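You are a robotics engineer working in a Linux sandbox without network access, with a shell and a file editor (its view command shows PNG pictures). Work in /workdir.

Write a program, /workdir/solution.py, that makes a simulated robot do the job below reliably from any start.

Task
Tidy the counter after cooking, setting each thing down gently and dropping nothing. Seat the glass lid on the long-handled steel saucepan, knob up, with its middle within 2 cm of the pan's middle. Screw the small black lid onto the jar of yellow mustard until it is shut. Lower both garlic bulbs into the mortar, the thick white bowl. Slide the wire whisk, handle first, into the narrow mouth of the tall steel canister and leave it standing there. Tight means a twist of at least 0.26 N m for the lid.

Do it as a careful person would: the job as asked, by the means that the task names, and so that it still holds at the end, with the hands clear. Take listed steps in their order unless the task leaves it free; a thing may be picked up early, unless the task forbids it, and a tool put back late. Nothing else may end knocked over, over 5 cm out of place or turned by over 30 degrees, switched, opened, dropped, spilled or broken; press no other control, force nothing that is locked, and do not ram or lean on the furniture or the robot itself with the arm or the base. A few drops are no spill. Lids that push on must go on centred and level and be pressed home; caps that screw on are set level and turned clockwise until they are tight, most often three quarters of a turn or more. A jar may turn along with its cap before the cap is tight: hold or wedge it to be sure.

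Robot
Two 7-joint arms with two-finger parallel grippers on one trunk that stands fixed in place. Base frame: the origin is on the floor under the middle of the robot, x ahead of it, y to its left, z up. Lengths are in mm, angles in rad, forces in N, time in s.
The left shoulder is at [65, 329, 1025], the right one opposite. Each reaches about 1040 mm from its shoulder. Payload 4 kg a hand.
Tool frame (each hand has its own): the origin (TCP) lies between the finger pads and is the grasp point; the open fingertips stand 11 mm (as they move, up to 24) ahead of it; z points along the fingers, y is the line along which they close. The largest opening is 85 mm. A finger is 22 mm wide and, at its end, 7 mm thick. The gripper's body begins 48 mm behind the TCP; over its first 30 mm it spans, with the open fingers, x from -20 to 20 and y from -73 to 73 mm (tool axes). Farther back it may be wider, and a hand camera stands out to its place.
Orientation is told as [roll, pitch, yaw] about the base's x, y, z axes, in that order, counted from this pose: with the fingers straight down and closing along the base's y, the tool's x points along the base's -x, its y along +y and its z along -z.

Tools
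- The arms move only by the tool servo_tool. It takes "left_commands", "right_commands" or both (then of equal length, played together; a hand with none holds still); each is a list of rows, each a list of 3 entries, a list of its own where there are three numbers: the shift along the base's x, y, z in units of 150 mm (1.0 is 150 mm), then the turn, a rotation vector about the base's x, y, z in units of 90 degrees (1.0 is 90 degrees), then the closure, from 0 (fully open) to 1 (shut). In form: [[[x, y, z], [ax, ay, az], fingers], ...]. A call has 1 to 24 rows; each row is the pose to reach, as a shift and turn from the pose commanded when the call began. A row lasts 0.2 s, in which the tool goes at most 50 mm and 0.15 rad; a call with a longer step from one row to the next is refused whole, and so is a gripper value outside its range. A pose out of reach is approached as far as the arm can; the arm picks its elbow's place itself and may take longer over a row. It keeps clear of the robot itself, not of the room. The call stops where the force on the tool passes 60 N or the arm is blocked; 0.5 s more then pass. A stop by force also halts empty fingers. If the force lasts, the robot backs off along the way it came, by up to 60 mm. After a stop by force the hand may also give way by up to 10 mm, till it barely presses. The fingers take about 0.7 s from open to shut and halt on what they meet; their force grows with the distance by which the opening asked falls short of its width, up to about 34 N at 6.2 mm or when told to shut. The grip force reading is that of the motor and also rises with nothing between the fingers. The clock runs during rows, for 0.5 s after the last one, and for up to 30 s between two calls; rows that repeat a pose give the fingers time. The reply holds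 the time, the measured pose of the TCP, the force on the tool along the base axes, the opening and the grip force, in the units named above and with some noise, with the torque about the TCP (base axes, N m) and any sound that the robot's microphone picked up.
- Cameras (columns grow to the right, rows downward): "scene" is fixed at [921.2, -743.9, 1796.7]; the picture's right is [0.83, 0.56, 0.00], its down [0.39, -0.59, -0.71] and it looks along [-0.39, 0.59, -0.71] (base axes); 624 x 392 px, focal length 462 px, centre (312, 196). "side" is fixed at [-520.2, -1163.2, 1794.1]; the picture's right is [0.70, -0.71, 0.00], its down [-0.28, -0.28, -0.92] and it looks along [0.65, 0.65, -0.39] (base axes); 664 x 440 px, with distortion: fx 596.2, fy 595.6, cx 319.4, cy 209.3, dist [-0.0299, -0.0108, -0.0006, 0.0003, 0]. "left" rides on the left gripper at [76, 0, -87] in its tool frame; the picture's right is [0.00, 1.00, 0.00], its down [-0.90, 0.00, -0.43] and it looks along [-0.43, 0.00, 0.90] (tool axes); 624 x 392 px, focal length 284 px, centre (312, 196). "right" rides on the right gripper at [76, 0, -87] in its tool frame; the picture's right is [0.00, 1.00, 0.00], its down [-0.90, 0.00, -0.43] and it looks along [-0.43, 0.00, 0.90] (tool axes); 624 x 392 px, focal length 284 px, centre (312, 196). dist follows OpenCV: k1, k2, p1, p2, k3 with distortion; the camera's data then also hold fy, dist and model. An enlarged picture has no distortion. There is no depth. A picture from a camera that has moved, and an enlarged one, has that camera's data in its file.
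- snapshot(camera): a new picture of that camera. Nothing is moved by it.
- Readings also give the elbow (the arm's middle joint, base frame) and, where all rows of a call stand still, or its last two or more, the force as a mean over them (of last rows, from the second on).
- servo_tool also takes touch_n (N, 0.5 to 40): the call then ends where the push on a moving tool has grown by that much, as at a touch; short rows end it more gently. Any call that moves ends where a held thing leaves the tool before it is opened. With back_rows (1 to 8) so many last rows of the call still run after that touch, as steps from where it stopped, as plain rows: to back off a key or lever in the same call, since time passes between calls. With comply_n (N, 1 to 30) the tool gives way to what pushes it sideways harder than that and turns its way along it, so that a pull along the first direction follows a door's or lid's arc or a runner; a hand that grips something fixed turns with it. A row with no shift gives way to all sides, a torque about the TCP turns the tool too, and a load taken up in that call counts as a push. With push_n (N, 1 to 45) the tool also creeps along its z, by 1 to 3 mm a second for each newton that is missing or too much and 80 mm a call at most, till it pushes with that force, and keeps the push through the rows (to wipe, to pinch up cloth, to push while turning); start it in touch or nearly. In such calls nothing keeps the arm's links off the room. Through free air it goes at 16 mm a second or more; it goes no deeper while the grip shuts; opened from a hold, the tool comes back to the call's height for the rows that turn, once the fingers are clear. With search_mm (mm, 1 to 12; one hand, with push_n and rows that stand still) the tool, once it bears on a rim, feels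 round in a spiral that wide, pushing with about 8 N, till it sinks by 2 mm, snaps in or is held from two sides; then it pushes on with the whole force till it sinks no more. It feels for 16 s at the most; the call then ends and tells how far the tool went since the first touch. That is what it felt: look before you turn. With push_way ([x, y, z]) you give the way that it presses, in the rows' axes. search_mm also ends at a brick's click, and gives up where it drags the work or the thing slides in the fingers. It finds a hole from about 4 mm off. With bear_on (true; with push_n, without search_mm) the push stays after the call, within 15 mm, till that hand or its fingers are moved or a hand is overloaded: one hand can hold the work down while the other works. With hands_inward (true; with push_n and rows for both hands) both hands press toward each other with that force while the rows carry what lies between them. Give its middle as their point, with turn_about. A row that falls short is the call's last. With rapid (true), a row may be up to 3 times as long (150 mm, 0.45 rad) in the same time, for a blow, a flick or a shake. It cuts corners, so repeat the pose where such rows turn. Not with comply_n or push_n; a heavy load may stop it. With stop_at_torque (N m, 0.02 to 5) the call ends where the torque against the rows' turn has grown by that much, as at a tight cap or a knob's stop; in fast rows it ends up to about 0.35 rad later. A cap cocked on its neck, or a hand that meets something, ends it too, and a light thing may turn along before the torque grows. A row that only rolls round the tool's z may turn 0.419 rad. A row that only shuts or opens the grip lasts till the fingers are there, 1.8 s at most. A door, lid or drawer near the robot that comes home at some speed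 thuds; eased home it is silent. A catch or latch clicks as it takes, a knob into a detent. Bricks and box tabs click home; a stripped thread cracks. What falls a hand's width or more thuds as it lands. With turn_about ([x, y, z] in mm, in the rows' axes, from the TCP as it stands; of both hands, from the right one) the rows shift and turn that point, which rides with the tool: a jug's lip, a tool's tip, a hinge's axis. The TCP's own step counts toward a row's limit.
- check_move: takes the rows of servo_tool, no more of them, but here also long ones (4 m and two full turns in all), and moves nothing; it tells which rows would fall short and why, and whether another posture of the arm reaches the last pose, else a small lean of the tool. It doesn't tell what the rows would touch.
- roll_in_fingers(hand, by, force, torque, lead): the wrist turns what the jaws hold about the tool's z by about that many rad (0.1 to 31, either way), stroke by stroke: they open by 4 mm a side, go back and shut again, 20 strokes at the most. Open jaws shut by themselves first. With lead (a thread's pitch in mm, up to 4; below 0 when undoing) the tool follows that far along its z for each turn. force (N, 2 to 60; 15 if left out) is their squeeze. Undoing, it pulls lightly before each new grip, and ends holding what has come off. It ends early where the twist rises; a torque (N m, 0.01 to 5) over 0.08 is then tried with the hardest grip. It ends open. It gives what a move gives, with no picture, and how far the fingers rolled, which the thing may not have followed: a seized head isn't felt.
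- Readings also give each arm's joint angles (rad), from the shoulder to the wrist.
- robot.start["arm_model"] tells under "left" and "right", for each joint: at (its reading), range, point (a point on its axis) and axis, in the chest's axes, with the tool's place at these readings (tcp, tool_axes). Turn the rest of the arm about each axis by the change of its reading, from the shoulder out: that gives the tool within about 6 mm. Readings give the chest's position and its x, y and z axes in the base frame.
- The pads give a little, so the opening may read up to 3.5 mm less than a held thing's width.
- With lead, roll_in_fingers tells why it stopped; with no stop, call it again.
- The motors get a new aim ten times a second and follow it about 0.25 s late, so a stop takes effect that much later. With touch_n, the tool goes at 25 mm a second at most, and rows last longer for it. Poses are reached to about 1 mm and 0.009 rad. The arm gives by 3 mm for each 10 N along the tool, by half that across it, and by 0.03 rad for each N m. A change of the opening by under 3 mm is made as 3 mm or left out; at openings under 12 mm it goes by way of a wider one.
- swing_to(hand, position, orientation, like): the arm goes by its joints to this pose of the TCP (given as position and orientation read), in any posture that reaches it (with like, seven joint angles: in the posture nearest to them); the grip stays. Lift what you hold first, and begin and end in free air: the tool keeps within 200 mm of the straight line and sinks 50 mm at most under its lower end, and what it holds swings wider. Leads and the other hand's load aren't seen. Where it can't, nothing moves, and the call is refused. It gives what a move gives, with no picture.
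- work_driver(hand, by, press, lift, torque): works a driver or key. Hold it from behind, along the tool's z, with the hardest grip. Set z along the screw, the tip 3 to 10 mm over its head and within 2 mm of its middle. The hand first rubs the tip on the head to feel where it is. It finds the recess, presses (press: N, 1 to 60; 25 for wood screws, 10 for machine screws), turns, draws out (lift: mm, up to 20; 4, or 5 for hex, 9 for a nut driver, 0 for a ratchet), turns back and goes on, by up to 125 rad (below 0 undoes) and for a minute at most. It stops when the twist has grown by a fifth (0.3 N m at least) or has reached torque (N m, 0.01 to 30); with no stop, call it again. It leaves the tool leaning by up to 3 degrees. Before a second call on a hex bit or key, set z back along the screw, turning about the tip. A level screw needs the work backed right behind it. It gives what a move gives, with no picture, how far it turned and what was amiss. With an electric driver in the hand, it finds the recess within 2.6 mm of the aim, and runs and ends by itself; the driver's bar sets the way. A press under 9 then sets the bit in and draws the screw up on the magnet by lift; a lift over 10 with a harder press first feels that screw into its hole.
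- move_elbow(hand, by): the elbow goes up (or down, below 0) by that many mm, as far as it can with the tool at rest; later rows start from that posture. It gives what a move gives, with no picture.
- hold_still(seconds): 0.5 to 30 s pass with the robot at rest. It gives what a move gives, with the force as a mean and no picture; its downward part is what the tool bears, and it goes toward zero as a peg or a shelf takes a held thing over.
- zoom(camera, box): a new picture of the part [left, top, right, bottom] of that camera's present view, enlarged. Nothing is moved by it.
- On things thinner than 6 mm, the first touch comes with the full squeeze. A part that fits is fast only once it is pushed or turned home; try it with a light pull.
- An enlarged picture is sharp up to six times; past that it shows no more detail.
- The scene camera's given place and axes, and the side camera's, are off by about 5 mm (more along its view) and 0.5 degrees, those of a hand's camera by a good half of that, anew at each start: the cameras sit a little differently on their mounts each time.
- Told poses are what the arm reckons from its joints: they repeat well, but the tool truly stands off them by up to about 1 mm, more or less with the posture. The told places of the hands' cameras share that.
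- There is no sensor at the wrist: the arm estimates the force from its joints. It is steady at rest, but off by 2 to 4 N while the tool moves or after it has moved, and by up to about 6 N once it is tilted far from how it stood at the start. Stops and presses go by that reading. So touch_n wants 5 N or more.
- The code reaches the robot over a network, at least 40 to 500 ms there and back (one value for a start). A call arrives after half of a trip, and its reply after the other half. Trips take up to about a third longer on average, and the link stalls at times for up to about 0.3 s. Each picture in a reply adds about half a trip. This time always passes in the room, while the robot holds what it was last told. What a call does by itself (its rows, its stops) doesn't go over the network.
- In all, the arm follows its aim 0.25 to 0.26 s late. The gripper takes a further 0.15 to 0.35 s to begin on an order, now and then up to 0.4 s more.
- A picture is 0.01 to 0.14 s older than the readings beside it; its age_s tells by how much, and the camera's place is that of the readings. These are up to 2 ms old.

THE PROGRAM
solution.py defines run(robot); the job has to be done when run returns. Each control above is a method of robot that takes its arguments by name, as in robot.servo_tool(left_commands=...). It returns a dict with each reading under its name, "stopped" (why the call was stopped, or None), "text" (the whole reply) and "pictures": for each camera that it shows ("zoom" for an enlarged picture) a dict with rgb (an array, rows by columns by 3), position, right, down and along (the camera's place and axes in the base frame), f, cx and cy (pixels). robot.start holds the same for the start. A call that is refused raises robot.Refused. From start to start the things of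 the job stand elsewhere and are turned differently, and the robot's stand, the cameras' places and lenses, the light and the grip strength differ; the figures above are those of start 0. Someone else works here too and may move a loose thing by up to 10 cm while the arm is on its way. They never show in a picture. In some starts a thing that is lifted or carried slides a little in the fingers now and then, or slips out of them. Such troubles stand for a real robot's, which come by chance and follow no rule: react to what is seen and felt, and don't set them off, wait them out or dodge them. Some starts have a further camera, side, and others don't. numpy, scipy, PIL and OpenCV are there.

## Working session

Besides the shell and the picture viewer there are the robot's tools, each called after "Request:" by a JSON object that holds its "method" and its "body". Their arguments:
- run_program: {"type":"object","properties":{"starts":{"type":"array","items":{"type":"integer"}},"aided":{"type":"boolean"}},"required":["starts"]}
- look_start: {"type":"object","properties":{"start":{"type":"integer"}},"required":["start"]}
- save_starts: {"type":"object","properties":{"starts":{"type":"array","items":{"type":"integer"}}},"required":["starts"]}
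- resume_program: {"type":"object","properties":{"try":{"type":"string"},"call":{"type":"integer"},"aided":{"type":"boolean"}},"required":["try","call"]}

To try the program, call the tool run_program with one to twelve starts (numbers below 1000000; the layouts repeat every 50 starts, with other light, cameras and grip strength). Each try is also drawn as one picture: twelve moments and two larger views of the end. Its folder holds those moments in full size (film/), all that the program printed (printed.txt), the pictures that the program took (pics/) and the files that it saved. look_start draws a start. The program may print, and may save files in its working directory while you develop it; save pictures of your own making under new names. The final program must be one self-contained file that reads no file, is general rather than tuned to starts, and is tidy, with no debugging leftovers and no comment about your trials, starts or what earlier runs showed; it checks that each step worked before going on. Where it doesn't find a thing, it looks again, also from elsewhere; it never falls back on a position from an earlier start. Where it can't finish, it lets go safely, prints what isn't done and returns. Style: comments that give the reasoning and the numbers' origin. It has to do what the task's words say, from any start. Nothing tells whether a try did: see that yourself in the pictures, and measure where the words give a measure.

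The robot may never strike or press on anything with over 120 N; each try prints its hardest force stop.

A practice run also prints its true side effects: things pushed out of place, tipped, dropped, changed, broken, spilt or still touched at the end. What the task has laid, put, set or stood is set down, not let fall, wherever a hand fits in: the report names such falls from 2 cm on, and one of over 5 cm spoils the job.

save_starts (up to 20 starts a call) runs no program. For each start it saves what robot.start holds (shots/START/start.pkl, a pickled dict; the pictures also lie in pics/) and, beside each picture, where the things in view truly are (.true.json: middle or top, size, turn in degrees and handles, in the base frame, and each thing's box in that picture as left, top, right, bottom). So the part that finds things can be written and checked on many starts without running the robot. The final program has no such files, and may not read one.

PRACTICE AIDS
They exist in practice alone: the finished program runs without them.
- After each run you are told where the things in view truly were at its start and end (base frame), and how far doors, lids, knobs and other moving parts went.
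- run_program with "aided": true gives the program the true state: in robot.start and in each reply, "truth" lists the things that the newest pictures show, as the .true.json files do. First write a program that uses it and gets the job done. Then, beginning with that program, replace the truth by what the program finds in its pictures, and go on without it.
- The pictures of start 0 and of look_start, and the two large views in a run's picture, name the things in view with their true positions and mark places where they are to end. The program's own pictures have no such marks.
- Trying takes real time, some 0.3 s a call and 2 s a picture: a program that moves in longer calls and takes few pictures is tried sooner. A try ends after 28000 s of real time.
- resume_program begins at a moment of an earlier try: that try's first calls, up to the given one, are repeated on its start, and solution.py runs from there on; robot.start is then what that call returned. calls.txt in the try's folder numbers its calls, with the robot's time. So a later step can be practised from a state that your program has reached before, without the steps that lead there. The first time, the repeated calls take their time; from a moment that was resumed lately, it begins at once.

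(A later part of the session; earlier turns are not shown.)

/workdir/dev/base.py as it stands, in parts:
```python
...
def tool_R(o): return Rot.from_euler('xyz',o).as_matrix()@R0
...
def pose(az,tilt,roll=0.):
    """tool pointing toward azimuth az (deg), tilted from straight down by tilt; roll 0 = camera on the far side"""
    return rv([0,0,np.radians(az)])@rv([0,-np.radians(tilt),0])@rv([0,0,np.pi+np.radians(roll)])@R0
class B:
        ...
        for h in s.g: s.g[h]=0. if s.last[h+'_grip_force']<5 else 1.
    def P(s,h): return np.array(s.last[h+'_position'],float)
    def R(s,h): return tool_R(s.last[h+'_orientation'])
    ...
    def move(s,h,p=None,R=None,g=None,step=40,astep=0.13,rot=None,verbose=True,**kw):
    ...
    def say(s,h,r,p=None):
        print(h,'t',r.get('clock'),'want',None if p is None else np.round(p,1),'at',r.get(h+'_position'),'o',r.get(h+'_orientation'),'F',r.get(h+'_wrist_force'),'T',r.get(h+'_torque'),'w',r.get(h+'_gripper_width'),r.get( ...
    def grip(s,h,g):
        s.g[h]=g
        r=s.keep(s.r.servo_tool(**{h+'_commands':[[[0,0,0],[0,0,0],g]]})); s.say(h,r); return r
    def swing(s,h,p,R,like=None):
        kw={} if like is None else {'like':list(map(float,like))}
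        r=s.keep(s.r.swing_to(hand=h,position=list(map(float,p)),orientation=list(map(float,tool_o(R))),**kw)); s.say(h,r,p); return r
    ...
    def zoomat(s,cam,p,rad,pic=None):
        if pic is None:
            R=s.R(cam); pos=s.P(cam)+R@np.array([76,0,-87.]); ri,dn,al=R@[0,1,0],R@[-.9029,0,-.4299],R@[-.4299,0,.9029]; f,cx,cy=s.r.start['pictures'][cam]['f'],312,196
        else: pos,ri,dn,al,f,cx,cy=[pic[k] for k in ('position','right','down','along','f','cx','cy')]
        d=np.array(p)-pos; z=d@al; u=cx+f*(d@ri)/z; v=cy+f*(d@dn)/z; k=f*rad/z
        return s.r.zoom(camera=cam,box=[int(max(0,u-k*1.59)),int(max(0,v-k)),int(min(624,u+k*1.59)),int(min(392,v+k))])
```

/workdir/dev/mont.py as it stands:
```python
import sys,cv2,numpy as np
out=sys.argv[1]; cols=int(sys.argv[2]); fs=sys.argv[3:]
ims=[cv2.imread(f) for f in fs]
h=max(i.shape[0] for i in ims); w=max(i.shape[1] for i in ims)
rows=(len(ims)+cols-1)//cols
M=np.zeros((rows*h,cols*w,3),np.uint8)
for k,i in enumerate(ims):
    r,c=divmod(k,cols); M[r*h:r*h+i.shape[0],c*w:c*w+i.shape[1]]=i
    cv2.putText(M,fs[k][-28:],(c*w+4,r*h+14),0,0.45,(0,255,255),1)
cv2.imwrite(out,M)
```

```bash
cd /workdir && cat runs/003_start0/printed.txt | cut -c1-330 | head -20; ls runs/003_start0/pics; python3 dev/mont.py /tmp/m1.png 2 runs/003_start0/pics/0[0-9][1-9]*.png runs/003_start0/pics/0[1-9]0*.png
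```

```text
left t 8.2 want [ 420  330 1200] at [419.5, 330.3, 1199.7] o [0.0, 0.347, 3.14] F [0.0, -0.5, 0.0] T [-0.09, 0.01, -0.05] w 85.2 0.1 q [0.023, -0.136, 0.023, 1.55, 0.002, 1.379, 0.003] el [4.0, 337.1, 1442.2]   []
right t 17.7 want [ 420 -330 1200] at [419.7, -329.9, 1200.1] o [0.001, 0.353, -3.138] F [-0.6, -1.5, -2.3] T [0.16, -0.39, 0.04] w 85.2 0.1 q [0.038, -0.138, 0.035, 1.552, 0.005, 1.375, 0.0] el [3.2, -338.0, 1442.2]   []
right t 19.7 want [ 480. -120. 1250.] at [480.5, -120.5, 1250.0] o [0.002, 1.045, 3.136] F [2.2, -3.1, 1.3] T [0.09, 0.01, 0.47] w 85.2 0.0 q [-0.262, -0.211, -0.939, 1.789, 0.707, 0.756, -1.087] el [-32.0, -314.0, 1435.0]   []
left t 23.5 want [ 437.2   72.6 1280.3] at [437.7, 72.1, 1280.8] o [3.138, 1.4, -1.398] F [-0.3, -0.8, 0.4] T [-0.12, 0.03, -0.41] w 85.2 0.1 q [0.562, 0.272, 0.855, 2.096, -1.799, 1.887, 2.241] el [162.9, 274.0, 1428.9]   []
right t 27.0 want [ 480.4 -120.1 1249.9] at [480.4, -120.3, 1250.0] o [1.045, -0.003, -1.571] F [1.5, -3.0, 0.3] T [0.18, -0.02, 0.46] w 85.2 0.1 q [0.059, -0.154, -0.724, 1.794, 0.846, 0.833, 0.37] el [-7.8, -341.0, 1440.0]   []
right t 28.7 want [ 480.4 -120.3 1250. ] at [480.3, -120.2, 1249.6] o [1.052, 0.002, -1.572] F [1.3, -3.4, 0.3] T [0.19, -0.04, 0.49] w 51.2 0.1 q [0.056, -0.157, -0.726, 1.805, 0.855, 0.822, 0.354] el [-9.9, -340.9, 1439.9]   []
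right t 29.6 want None at [480.3, -120.1, 1249.6] o [1.052, 0.002, -1.572] F [1.4, -3.3, 0.3] T [0.19, -0.04, 0.49] w 51.2 0.0 q [0.056, -0.157, -0.726, 1.805, 0.855, 0.822, 0.354] el [-9.9, -340.9, 1439.9]   []
right t 31.1 want None at [480.3, -120.1, 1249.6] o [1.052, 0.002, -1.572] F [1.4, -3.4, 0.3] T [0.2, -0.04, 0.49] w 85.2 0.0 q [0.056, -0.157, -0.726, 1.805, 0.855, 0.822, 0.354] el [-9.9, -340.9, 1439.9]   []
right t 34.4 want [ 420. -330. 1200.] at [420.1, -330.1, 1200.4] o [-0.009, 0.347, 3.142] F [1.0, -0.4, -1.3] T [0.18, 0.05, 0.14] w 85.2 0.1 q [-0.216, -0.131, -0.162, 1.541, -0.047, 1.382, 0.052] el [3.9, -323.2, 1442.1]   []
left t 36.4 want [ 420.  200. 1200.] at [430.8, 127.1, 1245.9] o [2.845, 1.466, -1.093] F [0.0, -0.7, -2.8] T [-0.37, -0.14, -0.31] w 85.2 0.2 q [0.333, -0.173, 0.379, 2.534, -2.18, 1.133, 2.546] el [-4.2, 358.0, 1440.0]   []
left t 37.8 want [ 420.  230. 1000.] at [431.2, 127.3, 1245.3] o [2.842, 1.466, -1.096] F [-0.6, -0.1, -1.3] T [-0.15, -0.04, -0.25] w 85.2 0.0 q [0.229, -0.162, 0.293, 2.532, -2.171, 1.154, 2.531] el [-3.1, 350.0, 1440.0]   []
left t 38.9 want [420. 230. 930.] at [430.7, 127.8, 1243.9] o [2.845, 1.465, -1.093] F [-0.4, 0.0, -2.1] T [-0.26, -0.09, -0.39] w 85.2 0.1 q [0.056, -0.147, 0.15, 2.532, -2.157, 1.196, 2.515] el [-0.0, 339.1, 1441.1]   []
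Traceback (most recent call last):
  File "solution.py", line 69, in run
    b.zoomat('left',[590,260,950],60); b.zoomat('left',[650,90,960],60); b.zoomat('left',[550,60,925],30)
    ~~~~~~~~^^^^^^^^^^^^^^^^^^^^^^^^^
000_left.json
000_left.png
000_right.json
000_right.png
000_scene.json
000_scene.png
000_side.json
000_side.png
008_left.json
008_left.png
010_left.json
010_left.png
014_left.json
014_left.png
019_left.json
019_left.png
022_left.json
022_left.png
```

View /tmp/m1.png

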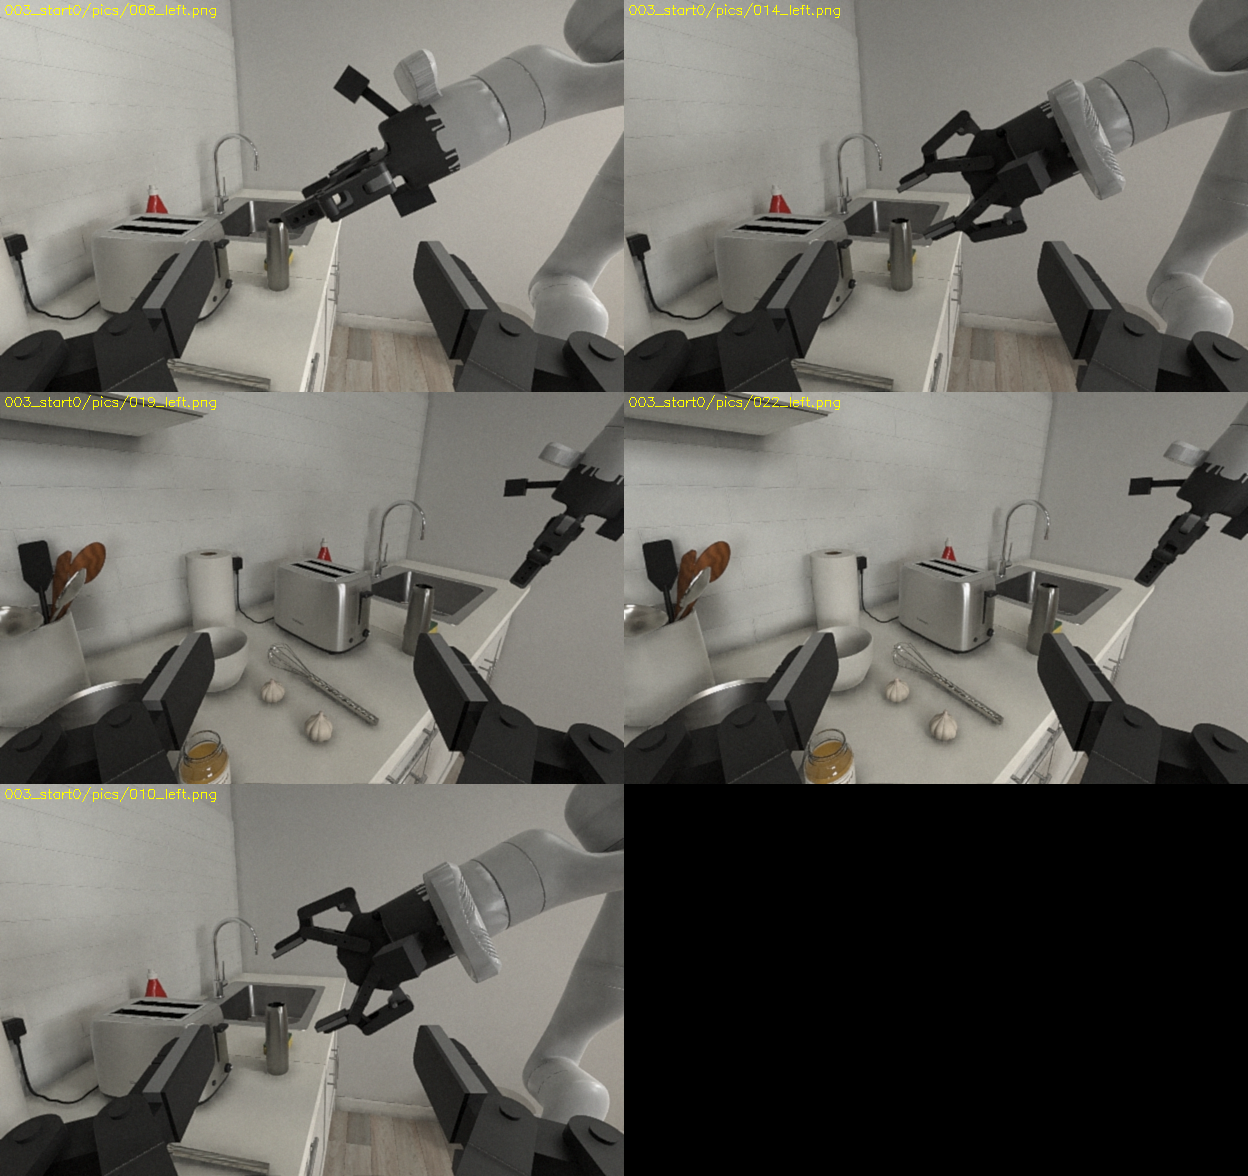

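```bash
cd /workdir && cat > dev/viz.py <<'E'
import json,cv2,numpy as np
def load(f):
    p=json.load(open(f.replace('.png','.json')))
    for k in ('position','right','down','along'): p[k]=np.array(p[k],float)
    p['rgb']=cv2.imread(f)[:,:,::-1].copy(); return p
def proj(p,X):
    d=np.asarray(X,float)-p['position']; z=d@p['along']
    return np.stack([p['cx']+p['f']*(d@p['right'])/z,p['cy']+p.get('fy',p['f'])*(d@p['down'])/z],-1)
def plane(p,o,ex,ey,xr,yr,res=0.5,grid=20):
    """rectify onto plane o+x*ex+y*ey; picture x right, y up"""
    xs=np.arange(xr[0],xr[1],res); ys=np.arange(yr[1],yr[0],-res)
    X=np.array(o)+xs[None,:,None]*np.array(ex)+ys[:,None,None]*np.array(ey)
    uv=(proj(p,X)-0.5).astype(np.float32)
    im=cv2.remap(p['rgb'][:,:,::-1].copy(),uv[...,0],uv[...,1],cv2.INTER_CUBIC)
    if grid:
        ov=im.copy()
        for x in np.arange(np.ceil(xr[0]/grid)*grid,xr[1],grid):
            c=int(round((x-xr[0])/res)); cv2.line(ov,(c,0),(c,im.shape[0]),(0,200,255),1); cv2.putText(im,str(int(x)),(c+1,10),0,0.35,(0,0,255),1);cv2.putText(ov,str(int(x)),(c+1,10),0,0.35,(0,0,255),1)
        for y in np.arange(np.ceil(yr[0]/grid)*grid,yr[1],grid):
            r=int(round((yr[1]-y)/res)); cv2.line(ov,(0,r),(im.shape[1],r),(0,200,255),1); cv2.putText(im,str(int(y)),(0,r-1),0,0.35,(0,0,255),1);cv2.putText(ov,str(int(y)),(0,r-1),0,0.35,(0,0,255),1)
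        im=cv2.addWeighted(im,0.7,ov,0.3,0)
    return im
E
cat > /tmp/t.py <<'E'
exec(open('dev/base.py').read()); exec(open('dev/viz.py').read())
g=lambda im:(255*(im/255.)**0.6).astype(np.uint8)
R=tool_R([0.002, 1.045, 3.136]); p=load('runs/003_start0/pics/008_left.png')
a=plane(p,[480.5,-120.5,1250],R[:,2],R[:,0],(-320,40),(-70,130),0.4)
R=tool_R([1.045, -0.003, -1.571]); p=load('runs/003_start0/pics/010_left.png')
b=plane(p,[480.4,-120.3,1250],R[:,2],R[:,1],(-320,40),(-90,90),0.4)
p=load('runs/003_start0/pics/014_left.png')
c=plane(p,[480.4,-120.3,1250],R[:,2],R[:,1],(-320,40),(-90,90),0.4)
cv2.imwrite('/tmp/m1.png',g(np.vstack([a,b,c])))
E
python3 /tmp/t.py
```

```text
(no output)
```

View /tmp/m1.png

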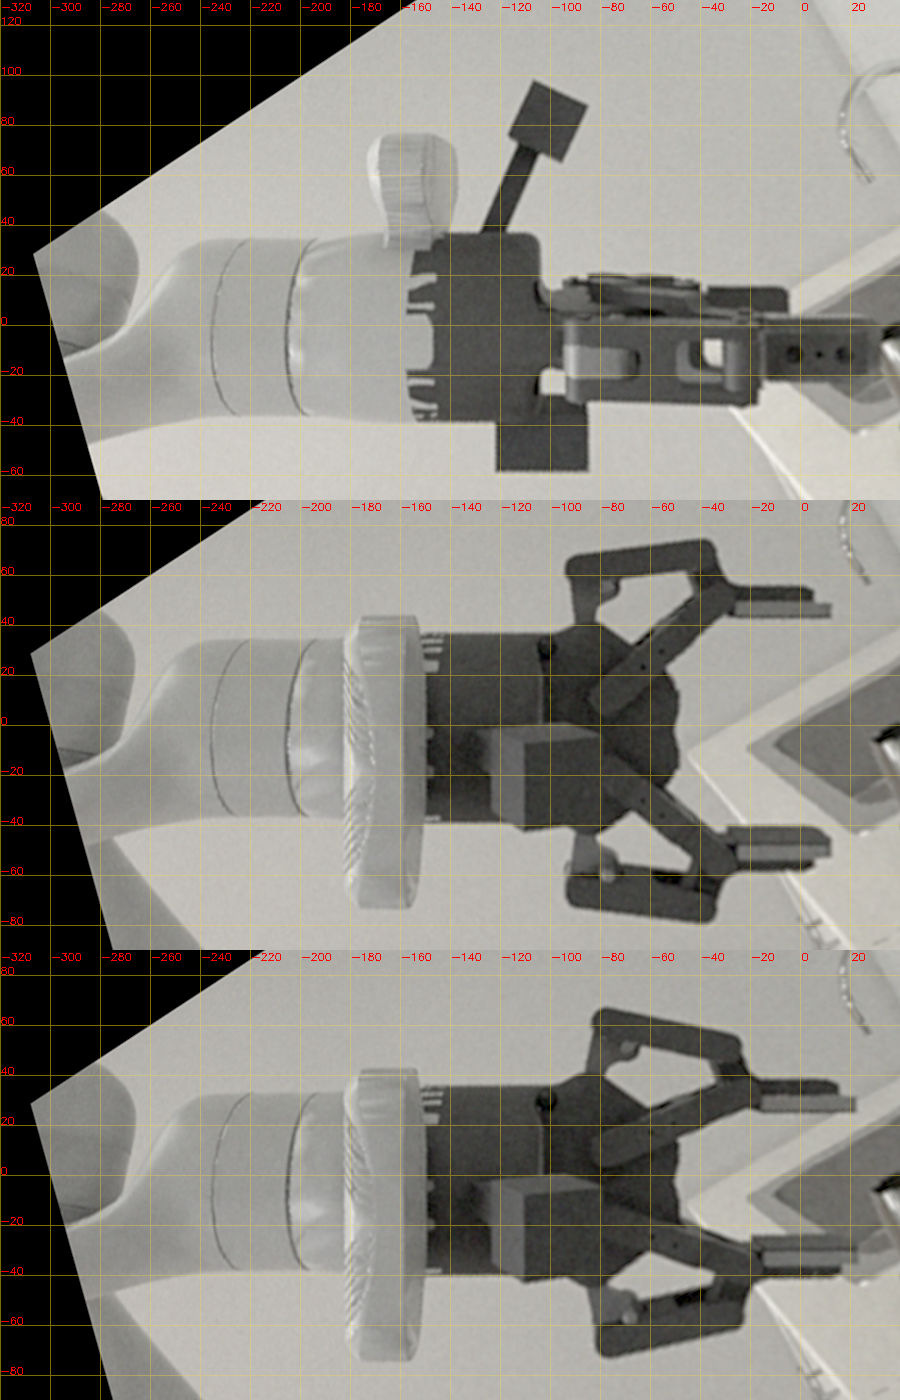

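```bash
cd /workdir && cat > dev/e2.py <<'E'
def run(robot):
    b=B(robot)
    for h,sg in (('left',1),('right',-1)):
        b.swing(h,[420,sg*330,1200],pose(0,20),[0,-0.1,0,1.57,0,1.3,0])
    def z(*a):
        try: b.zoomat(*a)
        except robot.Refused as e: print(e)
    R=pose(-60,70); b.move('left',[520,560,1200],R)
    R=pose(-75,88); b.move('left',[560,520,1100],R);b.move('left',[560,520,985],R)
    robot.snapshot(camera='left')
    z('left',[590,260,950],60); z('left',[590,260,960],25); z('left',[770,170,970],90)
    b.move('left',[560,520,1200],R)
    b.move('left',[420,330,1200],pose(0,20))
    R=pose(50,70); b.move('right',[480,-150,1200],R)
    R=pose(70,88); b.move('right',[490,-100,1100],R);b.move('right',[490,-100,970],R)
    robot.snapshot(camera='right')
    z('right',[650,90,960],55); z('right',[550,60,925],30);  z('right',[612,-89,935],30)
    b.move('right',[490,-100,1200],R)
    R=pose(15,45)
    b.move('right',[600,-200,1200],R)
    b.move('right',[760,-140,1100],R)
    robot.snapshot(camera='right')
    z('right',[860,-37,980],90); z('right',[790,-155,935],70); z('right',[735,-89,935],40)
    b.move('right',[600,-300,1200],R)
    b.move('right',[600,-462,1200],pose(-10,30))
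    robot.snapshot(camera='right')
    z('right',[620,-462,1095],45)
    b.move('right',[420,-330,1200],pose(0,20))
    R=pose(-70,80); b.move('left',[600,0,1200],R); b.move('left',[620,-50,1100],pose(-70,88))
    robot.snapshot(camera='left')
    z('left',[620,-462,1010],100); z('left',[720,-165,935],100); z('left',[860,-37,960],80)
E
cat dev/base.py dev/e2.py > solution.py
```

```text
(no output)
```

Request:
{"method": "run_program", "body": {"starts": [0], "aided": true}}

```text
start 0: the program ran to its end; ended at 60 s after 36 calls; force stops 0; side effects: none; picture: runs/004_start0/film.png
truly, at the start (base frame, mm): saucepan lid middle [590.0, 260.0, 944.0], turned -90.0 degrees; saucepan middle [770.0, 253.0, 964.0], turned 90.0 degrees; mustard jar middle [650.0, 90.0, 958.0], turned -90.0 degrees; garlic bulb middle [612.0, -89.0, 937.0], turned 70.0 degrees; mortar middle [860.0, -37.0, 960.0], turned 80.0 degrees; garlic bulb middle [735.0, -89.0, 937.0], turned -164.0 degrees; whisk middle [698.0, -173.0, 932.0], turned 101.0 degrees; steel canister middle [620.0, -462.0, 1005.0], turned -55.0 degrees; lid middle [550.0, 60.0, 921.0], turned -90.0 degrees; toaster cancel button middle [725.0, -330.0, 953.0], slid to -0.0 (shut 0.0, open 2.0); toaster browning dial middle [722.0, -390.0, 953.0], turned to 100.0 degrees (shut 0.0, open 250.0); sponge middle [650.0, -570.0, 931.0]
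truly, at the end (base frame, mm): saucepan lid middle [590.0, 260.0, 944.0], turned -90.0 degrees; saucepan middle [770.0, 253.0, 964.0], turned 90.0 degrees; mustard jar middle [650.0, 90.0, 958.0], turned -90.0 degrees; garlic bulb middle [612.0, -89.0, 937.0], turned 70.0 degrees; mortar middle [860.0, -37.0, 960.0], turned 80.0 degrees; garlic bulb middle [735.0, -89.0, 937.0], turned -164.0 degrees; whisk middle [698.0, -173.0, 932.0], turned 101.0 degrees; steel canister middle [620.0, -462.0, 1005.0], turned -55.0 degrees; lid middle [550.0, 60.0, 921.0], turned -90.0 degrees; toaster cancel button middle [725.0, -330.0, 953.0], slid to -0.0 (shut 0.0, open 2.0); toaster lever middle [831.0, -360.0, 1041.0], slid to -0.0 (shut 0.0, open 76.0); toaster browning dial middle [722.0, -390.0, 953.0], turned to 100.0 degrees (shut 0.0, open 250.0); toaster middle [862.0, -360.0, 1010.0], turned -90.0 degrees; top counter drawer middle [757.0, -271.0, 785.0], slid to 0.0 (shut 0.0, open 495.0); cooking spoon middle [988.0, 203.0, 1047.0], turned 144.0 degrees; sponge middle [650.0, -570.0, 931.0]
truly, parts that move: toaster cancel button slides from 0 (shut) to 2 (open) mm: -0 at the start, -0 to -0 on the way, -0 at the end; toaster browning dial turns from 0 (shut) to 250 (open) degrees: 100 at the start, 100 to 100 on the way, 100 at the end; toaster lever slides from 0 (shut) to 76 (open) mm: -0 at the start, -0 to -0 on the way, -0 at the end; top counter drawer slides from 0 (shut) to 495 (open) mm: 0 at the start, 0 to 0 on the way, 0 at the end
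0]   []
right t 33.1 want [ 480. -150. 1200.] at [480.4, -149.9, 1200.3] o [-0.01, 1.215, -2.279] F [1.0, -7.6, -1.0] T [0.45, -0.29, 0.64] w 85.2 0.1 q [1.168, -0.342, 1.038, 2.15, -1.19, 0.555, 1.724] el [15.0, -459.1, 1423.0]   []
right t 35.2 want [ 490. -100. 1100.] at [489.1, -100.3, 1099.4] o [-0.014, 1.54, -1.937] F [2.8, -7.1, -2.0] T [0.31, -0.35, 0.51] w 85.2 0.1 q [2.11, -0.897, 1.913, 2.255, -1.552, 0.651, 2.803] el [239.2, -601.8, 1292.1]   []
right t 39.2 want [ 490. -100.  970.] at [490.4, -99.9, 969.7] o [0.045, 1.543, -1.876] F [2.4, -5.5, -0.7] T [0.15, -0.22, 0.53] w 85.2 0.1 q [2.089, -1.703, 1.698, 2.276, -0.731, -0.023, 2.487] el [278.0, -686.9, 975.1]   []
right t 42.1 want [ 490. -100. 1200.] at [490.3, -100.2, 1201.1] o [-0.002, 1.525, -1.92] F [2.3, -5.0, -3.1] T [0.6, -0.34, 0.41] w 85.2 0.1 q [1.97, -0.972, 1.415, 2.115, -1.018, 0.316, 2.03] el [203.9, -643.1, 1267.0]   []
right t 45.3 want [ 600. -200. 1200.] at [600.5, -199.8, 1199.0] o [-0.007, 0.782, -2.887] F [-0.6, -3.2, 0.9] T [0.32, -0.26, 0.21] w 85.2 0.1 q [1.0, 0.054, 0.846, 1.618, -0.162, 0.712, 0.166] el [80.8, -310.9, 1444.9]   []
right t 47.0 want [ 760. -140. 1100.] at [759.6, -140.4, 1100.5] o [0.007, 0.786, -2.869] F [0.1, -2.3, 0.0] T [0.15, -0.23, 0.17] w 85.2 0.5 q [0.639, 0.541, 0.644, 1.335, -0.637, 0.625, 0.452] el [240.1, -204.0, 1383.9]   []
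right t 50.0 want [ 600. -300. 1200.] at [598.9, -299.6, 1199.4] o [0.0, 0.789, -2.882] F [0.9, -4.1, -1.1] T [0.44, -0.29, 0.52] w 85.2 0.0 q [0.602, 0.021, 0.712, 1.644, -0.396, 0.764, 0.552] el [74.9, -327.9, 1445.0]   []
right t 51.8 want [ 600. -462. 1200.] at [601.2, -462.2, 1200.1] o [-0.007, 0.525, 2.96] F [-1.9, -0.8, -1.8] T [0.13, -0.5, 0.06] w 85.2 0.1 q [0.372, 0.264, 0.906, 1.276, -0.379, 1.199, 0.33] el [169.9, -295.9, 1429.9]   []
right t 54.2 want [ 420. -330. 1200.] at [419.3, -330.6, 1200.5] o [0.012, 0.352, -3.134] F [-1.4, -1.7, -2.1] T [0.27, -0.48, 0.2] w 85.2 0.0 q [0.74, -0.19, 0.562, 1.566, 0.171, 1.391, -0.166] el [7.9, -386.0, 1439.1]   []
left t 57.3 want [ 600.    0. 1200.] at [600.0, -0.3, 1199.9] o [-0.019, 1.391, 1.902] F [-0.9, -0.3, -0.1] T [-0.19, -0.04, -0.18] w 85.2 0.0 q [-0.508, 0.586, -0.951, 1.669, -1.309, 0.656, 2.021] el [256.1, 448.0, 1378.2]   []
left t 58.9 want [ 620.  -50. 1100.] at [619.4, -50.8, 1099.4] o [0.028, 1.538, 1.949] F [-1.6, 0.3, 0.3] T [-0.07, -0.01, -0.08] w 85.2 0.2 q [-0.339, 0.887, -0.885, 1.761, -1.798, 0.672, 2.751] el [362.0, 444.2, 1295.1]   []
```

```bash
cd /workdir && ls runs/004_start0/pics/*.png | tr '\n' ' '; python3 dev/mont.py /tmp/m1.png 3 $(ls runs/004_start0/pics/*.png | grep -v 000_)
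```

```text
runs/004_start0/pics/000_left.png runs/004_start0/pics/000_right.png runs/004_start0/pics/000_scene.png runs/004_start0/pics/000_side.png runs/004_start0/pics/009_left.png runs/004_start0/pics/010_zoom.png runs/004_start0/pics/011_zoom.png runs/004_start0/pics/012_zoom.png runs/004_start0/pics/020_right.png runs/004_start0/pics/021_zoom.png runs/004_start0/pics/022_zoom.png runs/004_start0/pics/023_zoom.png runs/004_start0/pics/028_right.png runs/004_start0/pics/029_zoom.png runs/004_start0/pics/030_zoom.png runs/004_start0/pics/031_zoom.png runs/004_start0/pics/035_right.png runs/004_start0/pics/036_zoom.png runs/004_start0/pics/041_left.png runs/004_start0/pics/042_zoom.png runs/004_start0/pics/043_zoom.png runs/004_start0/pics/044_zoom.png 
```

View /tmp/m1.png

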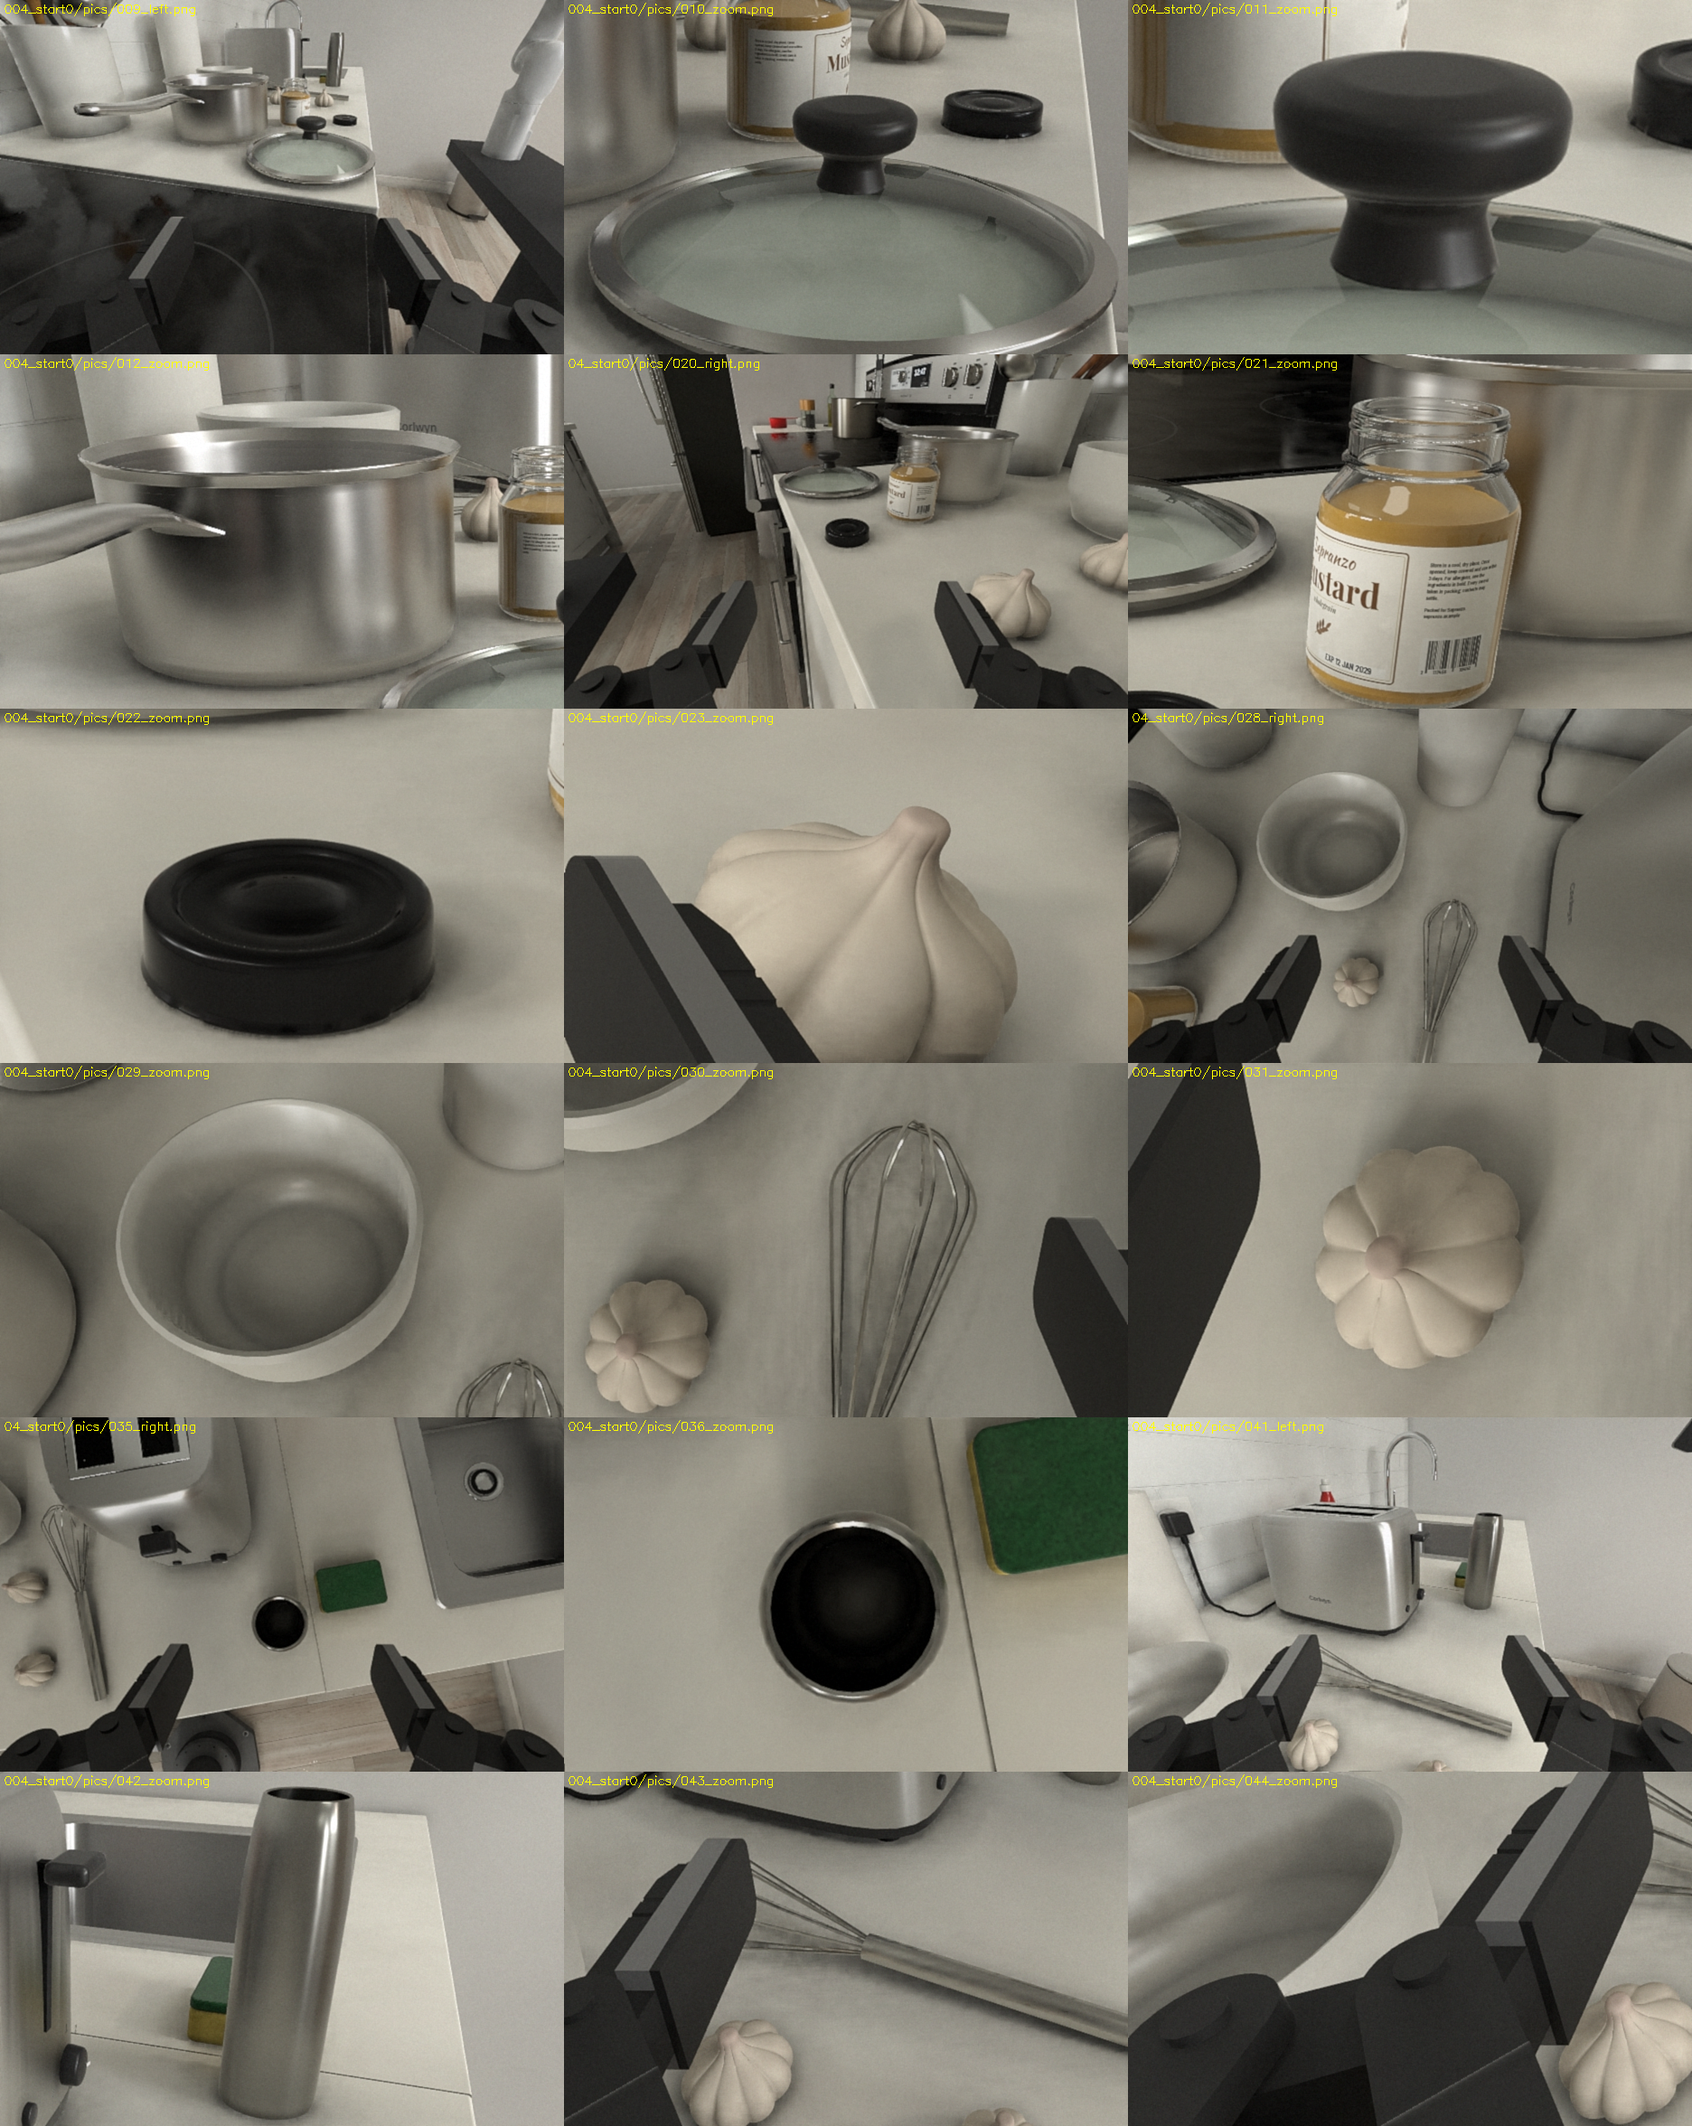

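```bash
cd /workdir && cat > /tmp/t.py <<'E'
exec(open('dev/base.py').read()); exec(open('dev/viz.py').read())
D='runs/004_start0/pics/'
def side(f,c,xr,yr,res,grid=10):
    p=load(D+f); d=np.array(c)-p['position'][:2]; d/=np.linalg.norm(d)
    return plane(p,[*c,915],[d[1],-d[0],0],[0,0,1],xr,yr,res,grid)
def top(f,c,xr,yr,res,grid=10,a=0):
    return plane(load(D+f),c,[np.sin(a),-np.cos(a),0],[np.cos(a),np.sin(a),0],xr,yr,res,grid)
ims=[side('011_zoom.png',[590,260],(-40,40),(10,70),0.2),side('021_zoom.png',[650,90],(-45,45),(-10,100),0.25),top('036_zoom.png',[620,-462,1095],(-40,40),(-40,40),0.2),
top('029_zoom.png',[860,-37,1004],(-85,85),(-85,85),0.4,20),top('016_right.png'.replace('016_right','035_right'),[698,-173,932],(-50,50),(-160,160),0.65,20,np.radians(11)),top('030_zoom.png',[698,-173,938],(-50,50),(0,160),0.33,10,np.radians(11))]
W=np.zeros((960,1320,3),np.uint8)
for im,(x,y) in zip(ims,[(0,0),(410,0),(780,0),(0,450),(440,450),(620,450)]): W[y:y+im.shape[0],x:x+im.shape[1]]=im
cv2.imwrite('/tmp/m1.png',W)
E
python3 /tmp/t.py
```

```text
(no output)
```

View /tmp/m1.png

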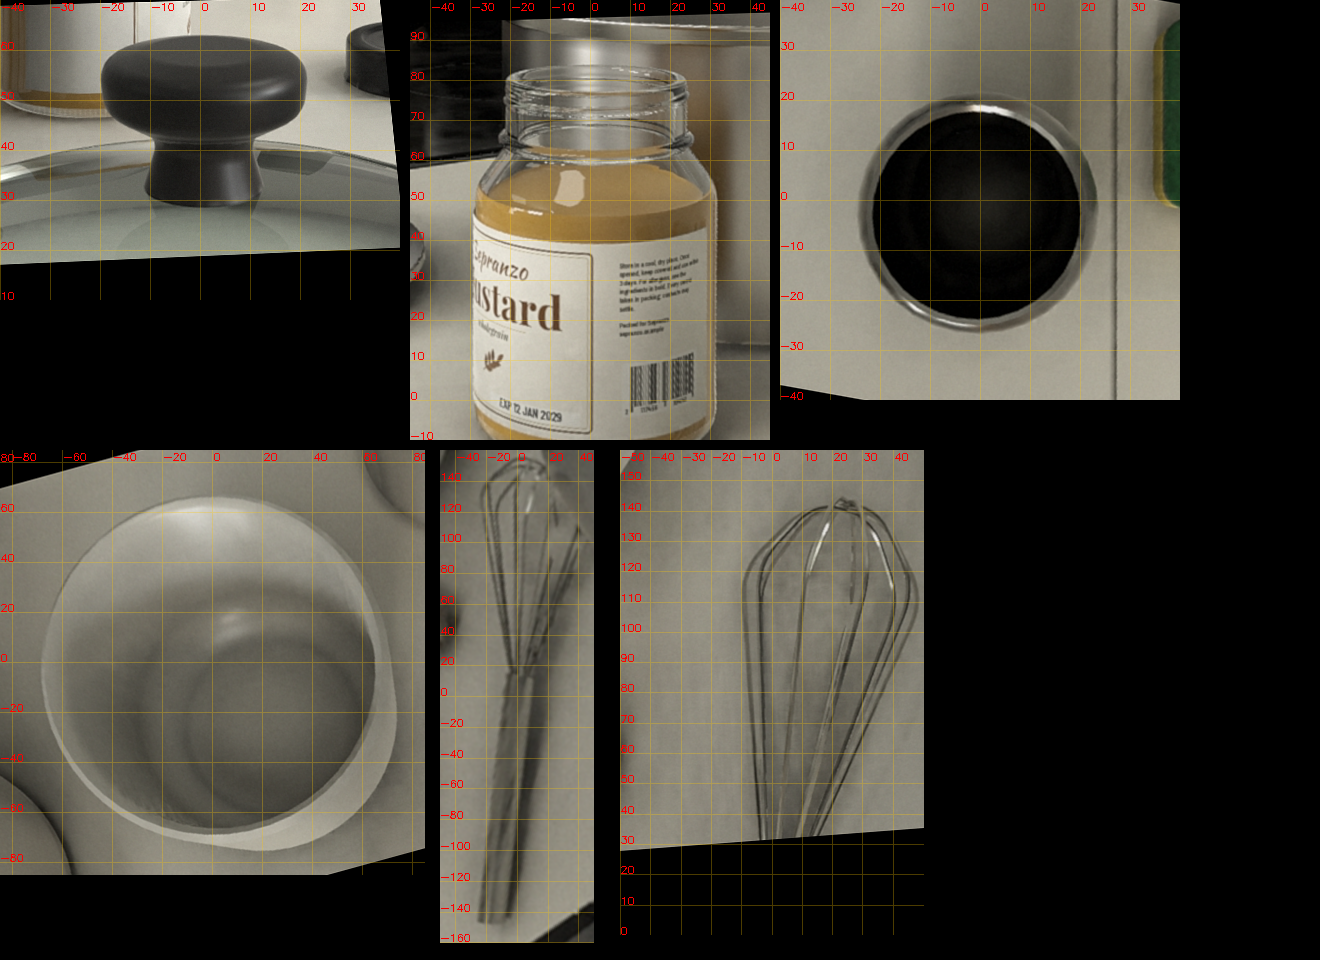

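```bash
cd /workdir && cat >> dev/base.py <<'E'
    def truth(s,name,cam='scene'):
        r=s.r.snapshot(camera=cam); t=r['truth']
        t=t['things'] if isinstance(t,dict) else t
        o=[x for x in t if x['name']==name]; print('   TRUTH',[{k:v for k,v in x.items() if k not in('box',)} for x in o]); return o
E
cat > dev/e3.py <<'E'
def run(robot):
    b=B(robot)
    for h,sg in (('left',1),('right',-1)):
        b.swing(h,[420,sg*330,1200],pose(0,20),[0,-0.1,0,1.57,0,1.3,0])
    h='left'
    R=pose(-10,32); z=R[:,2]; k=np.array([590,260,967.]); g=k-10*z
    b.move(h,g-100*z,R,g=0.15); robot.snapshot(camera=h)
    b.move(h,g,R,step=20); r=robot.hold_still(seconds=0.5); b.say(h,r); b.grip(h,1); robot.snapshot(camera=h)
    b.move(h,g+[0,0,125],R,step=20); r=robot.hold_still(seconds=0.5); b.say(h,r); robot.snapshot(camera=h); b.truth('saucepan lid')
    d=np.array([180,-90,0])
    b.move(h,g+d+[0,0,125],R); robot.snapshot(camera=h)
    r=b.move(h,g+d+[0,0,70],R,step=4,touch_n=6); print(r['text'][:300]); b.truth('saucepan lid')
    b.grip(h,0.15); b.move(h,b.P(h)-80*z,R); b.truth('saucepan lid',h)
    # cap
    R=pose(-25,0); c=np.array([550,60,938.])
    b.move(h,[560,100,1150],R); b.move(h,c+[0,0,80],R); robot.snapshot(camera=h)
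    b.move(h,c,R,step=20); b.grip(h,1); robot.snapshot(camera=h)
    b.move(h,c+[0,0,110],R,step=20); b.truth('lid',h)
    j=np.array([650,90,938.])
    b.move(h,j+[0,0,110],R); b.move(h,j+[0,0,92],R);robot.snapshot(camera=h)
    r=b.move(h,j+[0,0,60],R,step=2,touch_n=6); print(r['text']); b.truth('lid',h)
E
cat dev/base.py dev/e3.py > solution.py
```

```text
(no output)
```

Request:
{"method": "run_program", "body": {"starts": [0], "aided": true}}

```text
start 0: the program ran to its end; ended at 52 s after 32 calls; force stops 0; side effects: mustard jar/cap is still touched; picture: runs/005_start0/film.png
truly, at the start (base frame, mm): saucepan lid middle [590.0, 260.0, 944.0], turned -90.0 degrees; saucepan middle [770.0, 253.0, 964.0], turned 90.0 degrees; mustard jar middle [650.0, 90.0, 958.0], turned -90.0 degrees; garlic bulb middle [612.0, -89.0, 937.0], turned 70.0 degrees; mortar middle [860.0, -37.0, 960.0], turned 80.0 degrees; garlic bulb middle [735.0, -89.0, 937.0], turned -164.0 degrees; whisk middle [698.0, -173.0, 932.0], turned 101.0 degrees; steel canister middle [620.0, -462.0, 1005.0], turned -55.0 degrees; lid middle [550.0, 60.0, 921.0], turned -90.0 degrees; toaster cancel button middle [725.0, -330.0, 953.0], slid to -0.0 (shut 0.0, open 2.0); toaster browning dial middle [722.0, -390.0, 953.0], turned to 100.0 degrees (shut 0.0, open 250.0); sponge middle [650.0, -570.0, 931.0]
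truly, at the end (base frame, mm): saucepan lid middle [770.0, 170.0, 1030.0], turned -90.0 degrees; saucepan middle [770.0, 253.0, 964.0], turned 90.0 degrees; mustard jar middle [650.0, 90.0, 958.0], turned -90.0 degrees; garlic bulb middle [612.0, -89.0, 937.0], turned 70.0 degrees; mortar middle [860.0, -37.0, 960.0], turned 80.0 degrees; garlic bulb middle [735.0, -89.0, 937.0], turned -164.0 degrees; whisk middle [698.0, -173.0, 932.0], turned 101.0 degrees; steel canister middle [620.0, -462.0, 1005.0], turned -55.0 degrees; lid middle [650.0, 90.0, 1001.0], turned -90.0 degrees; cooking spoon middle [988.0, 203.0, 1047.0], turned 144.0 degrees; ladle middle [988.0, 237.0, 1027.0], turned 82.0 degrees; wooden spoon middle [1006.0, 185.0, 1063.0], turned 125.0 degrees; wooden spoon middle [1010.0, 259.0, 1050.0], turned -151.0 degrees; utensil crock middle [1021.0, 225.0, 999.0], turned -90.0 degrees; wooden spatula middle [1028.0, 188.0, 1051.0], turned -158.0 degrees; sponge middle [650.0, -570.0, 931.0]
truly, parts that move: toaster cancel button slides from 0 (shut) to 2 (open) mm: -0 at the start, -0 to -0 on the way, -0 at the end; toaster browning dial turns from 0 (shut) to 250 (open) degrees: 100 at the start, 100 to 100 on the way, 100 at the end; toaster lever slides from 0 (shut) to 76 (open) mm: -0 at the start, -0 to -0 on the way, -0 at the end; top counter drawer slides from 0 (shut) to 495 (open) mm: 0 at the start, 0 to 0 on the way, 0 at the end
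0]   []
left t 44.0 want None at [550.3, 60.5, 937.9] o [0.003, -0.003, 2.71] F [1.0, -2.7, 1.0] T [0.2, 0.05, 0.05] w 50.8 33.5 q [0.464, 0.682, -0.066, 1.23, 0.042, 1.234, -0.098] el [299.1, 215.9, 1351.8]   []
left t 46.1 want [ 550.   60. 1048.] at [549.3, 60.3, 1047.7] o [0.003, -0.005, 2.709] F [0.4, 0.1, 0.0] T [0.04, 0.08, -0.02] w 50.8 33.5 q [0.469, 0.627, -0.066, 0.974, 0.037, 1.546, -0.093] el [282.1, 223.0, 1365.9]   []
   TRUTH [{'name': 'lid', 'centre': [550.0, 60.0, 1032.0], 'size': [51.0, 51.0, 13.0], 'yaw': -90.0, 'tilt': 0, 'foot_top_z': [1026.0, 1039.0]}]
left t 47.7 want [ 650.   90. 1048.] at [651.2, 89.7, 1048.2] o [0.002, 0.009, 2.702] F [-1.5, -1.5, 1.2] T [0.14, -0.23, 0.02] w 50.8 33.5 q [0.374, 0.901, -0.049, 0.442, 0.037, 1.791, 0.045] el [369.0, 215.0, 1286.0]   []
left t 48.5 want [ 650.   90. 1030.] at [649.4, 89.8, 1030.9] o [-0.005, 0.001, 2.7] F [-1.1, 0.4, 1.0] T [-0.18, -0.08, -0.19] w 50.8 33.5 q [0.375, 0.885, -0.047, 0.532, 0.042, 1.723, 0.042] el [365.0, 216.0, 1291.9]   []
left t 51.7 want [650.  90. 998.] at [649.5, 90.4, 1016.8] o [0.0, 0.002, 2.711] F [-0.3, 0.8, -0.8] T [-0.31, 0.02, -0.08] w 50.8 33.5 q [0.37, 0.878, -0.049, 0.592, 0.038, 1.672, 0.033] el [363.0, 218.0, 1293.8] STOP stopped in row 11 (left hand): the force on the tool changed by as much as was asked; the commanded pose now lies on the row's line, as far along as the tool got []
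clock: 51.7
left_position: [649.5, 90.4, 1016.8]
left_orientation: [0.0, 0.002, 2.711]
left_wrist_force: [-0.3, 0.8, -0.8]
left_torque: [-0.31, 0.02, -0.08]
left_gripper_width: 50.8
left_grip_force: 33.5
left_joint angles: [0.37, 0.878, -0.049, 0.592, 0.038, 1.672, 0.033]
left_elbow: [363.0, 218.0, 1293.8]
right_position: [420.0, -329.9, 1199.7]
right_orientation: [0.002, 0.353, -3.137]
right_wrist_force: [-0.9, -1.9, -2.1]
right_torque: [0.2, -0.45, 0.04]
right_gripper_width: 85.2
right_grip_force: 0.0
right_joint angles: [0.017, -0.138, 0.017, 1.553, 0.002, 1.374, 0.005]
right_elbow: [3.1, -336.0, 1442.2]
left joints allow a turn about the tool's z of: [3.142, -3.316]
chest position: [-0.1, -0.2, 1024.9]
chest axes: [[1.0, 0.0, 0.0], [0.0, 1.0, 0.0], [0.0, 0.0, 1.0]]
stopped in row 11 (left hand): the force on the tool changed by as much as was asked; the commanded pose now lies on the row's line, as far along as the tool got
   TRUTH [{'name': 'lid', 'centre': [650.0, 90.0, 1001.0], 'size': [51.0, 51.0, 13.0], 'yaw': -90.0, 'tilt': 0, 'foot_top_z': [994.0, 1008.0]}]
```

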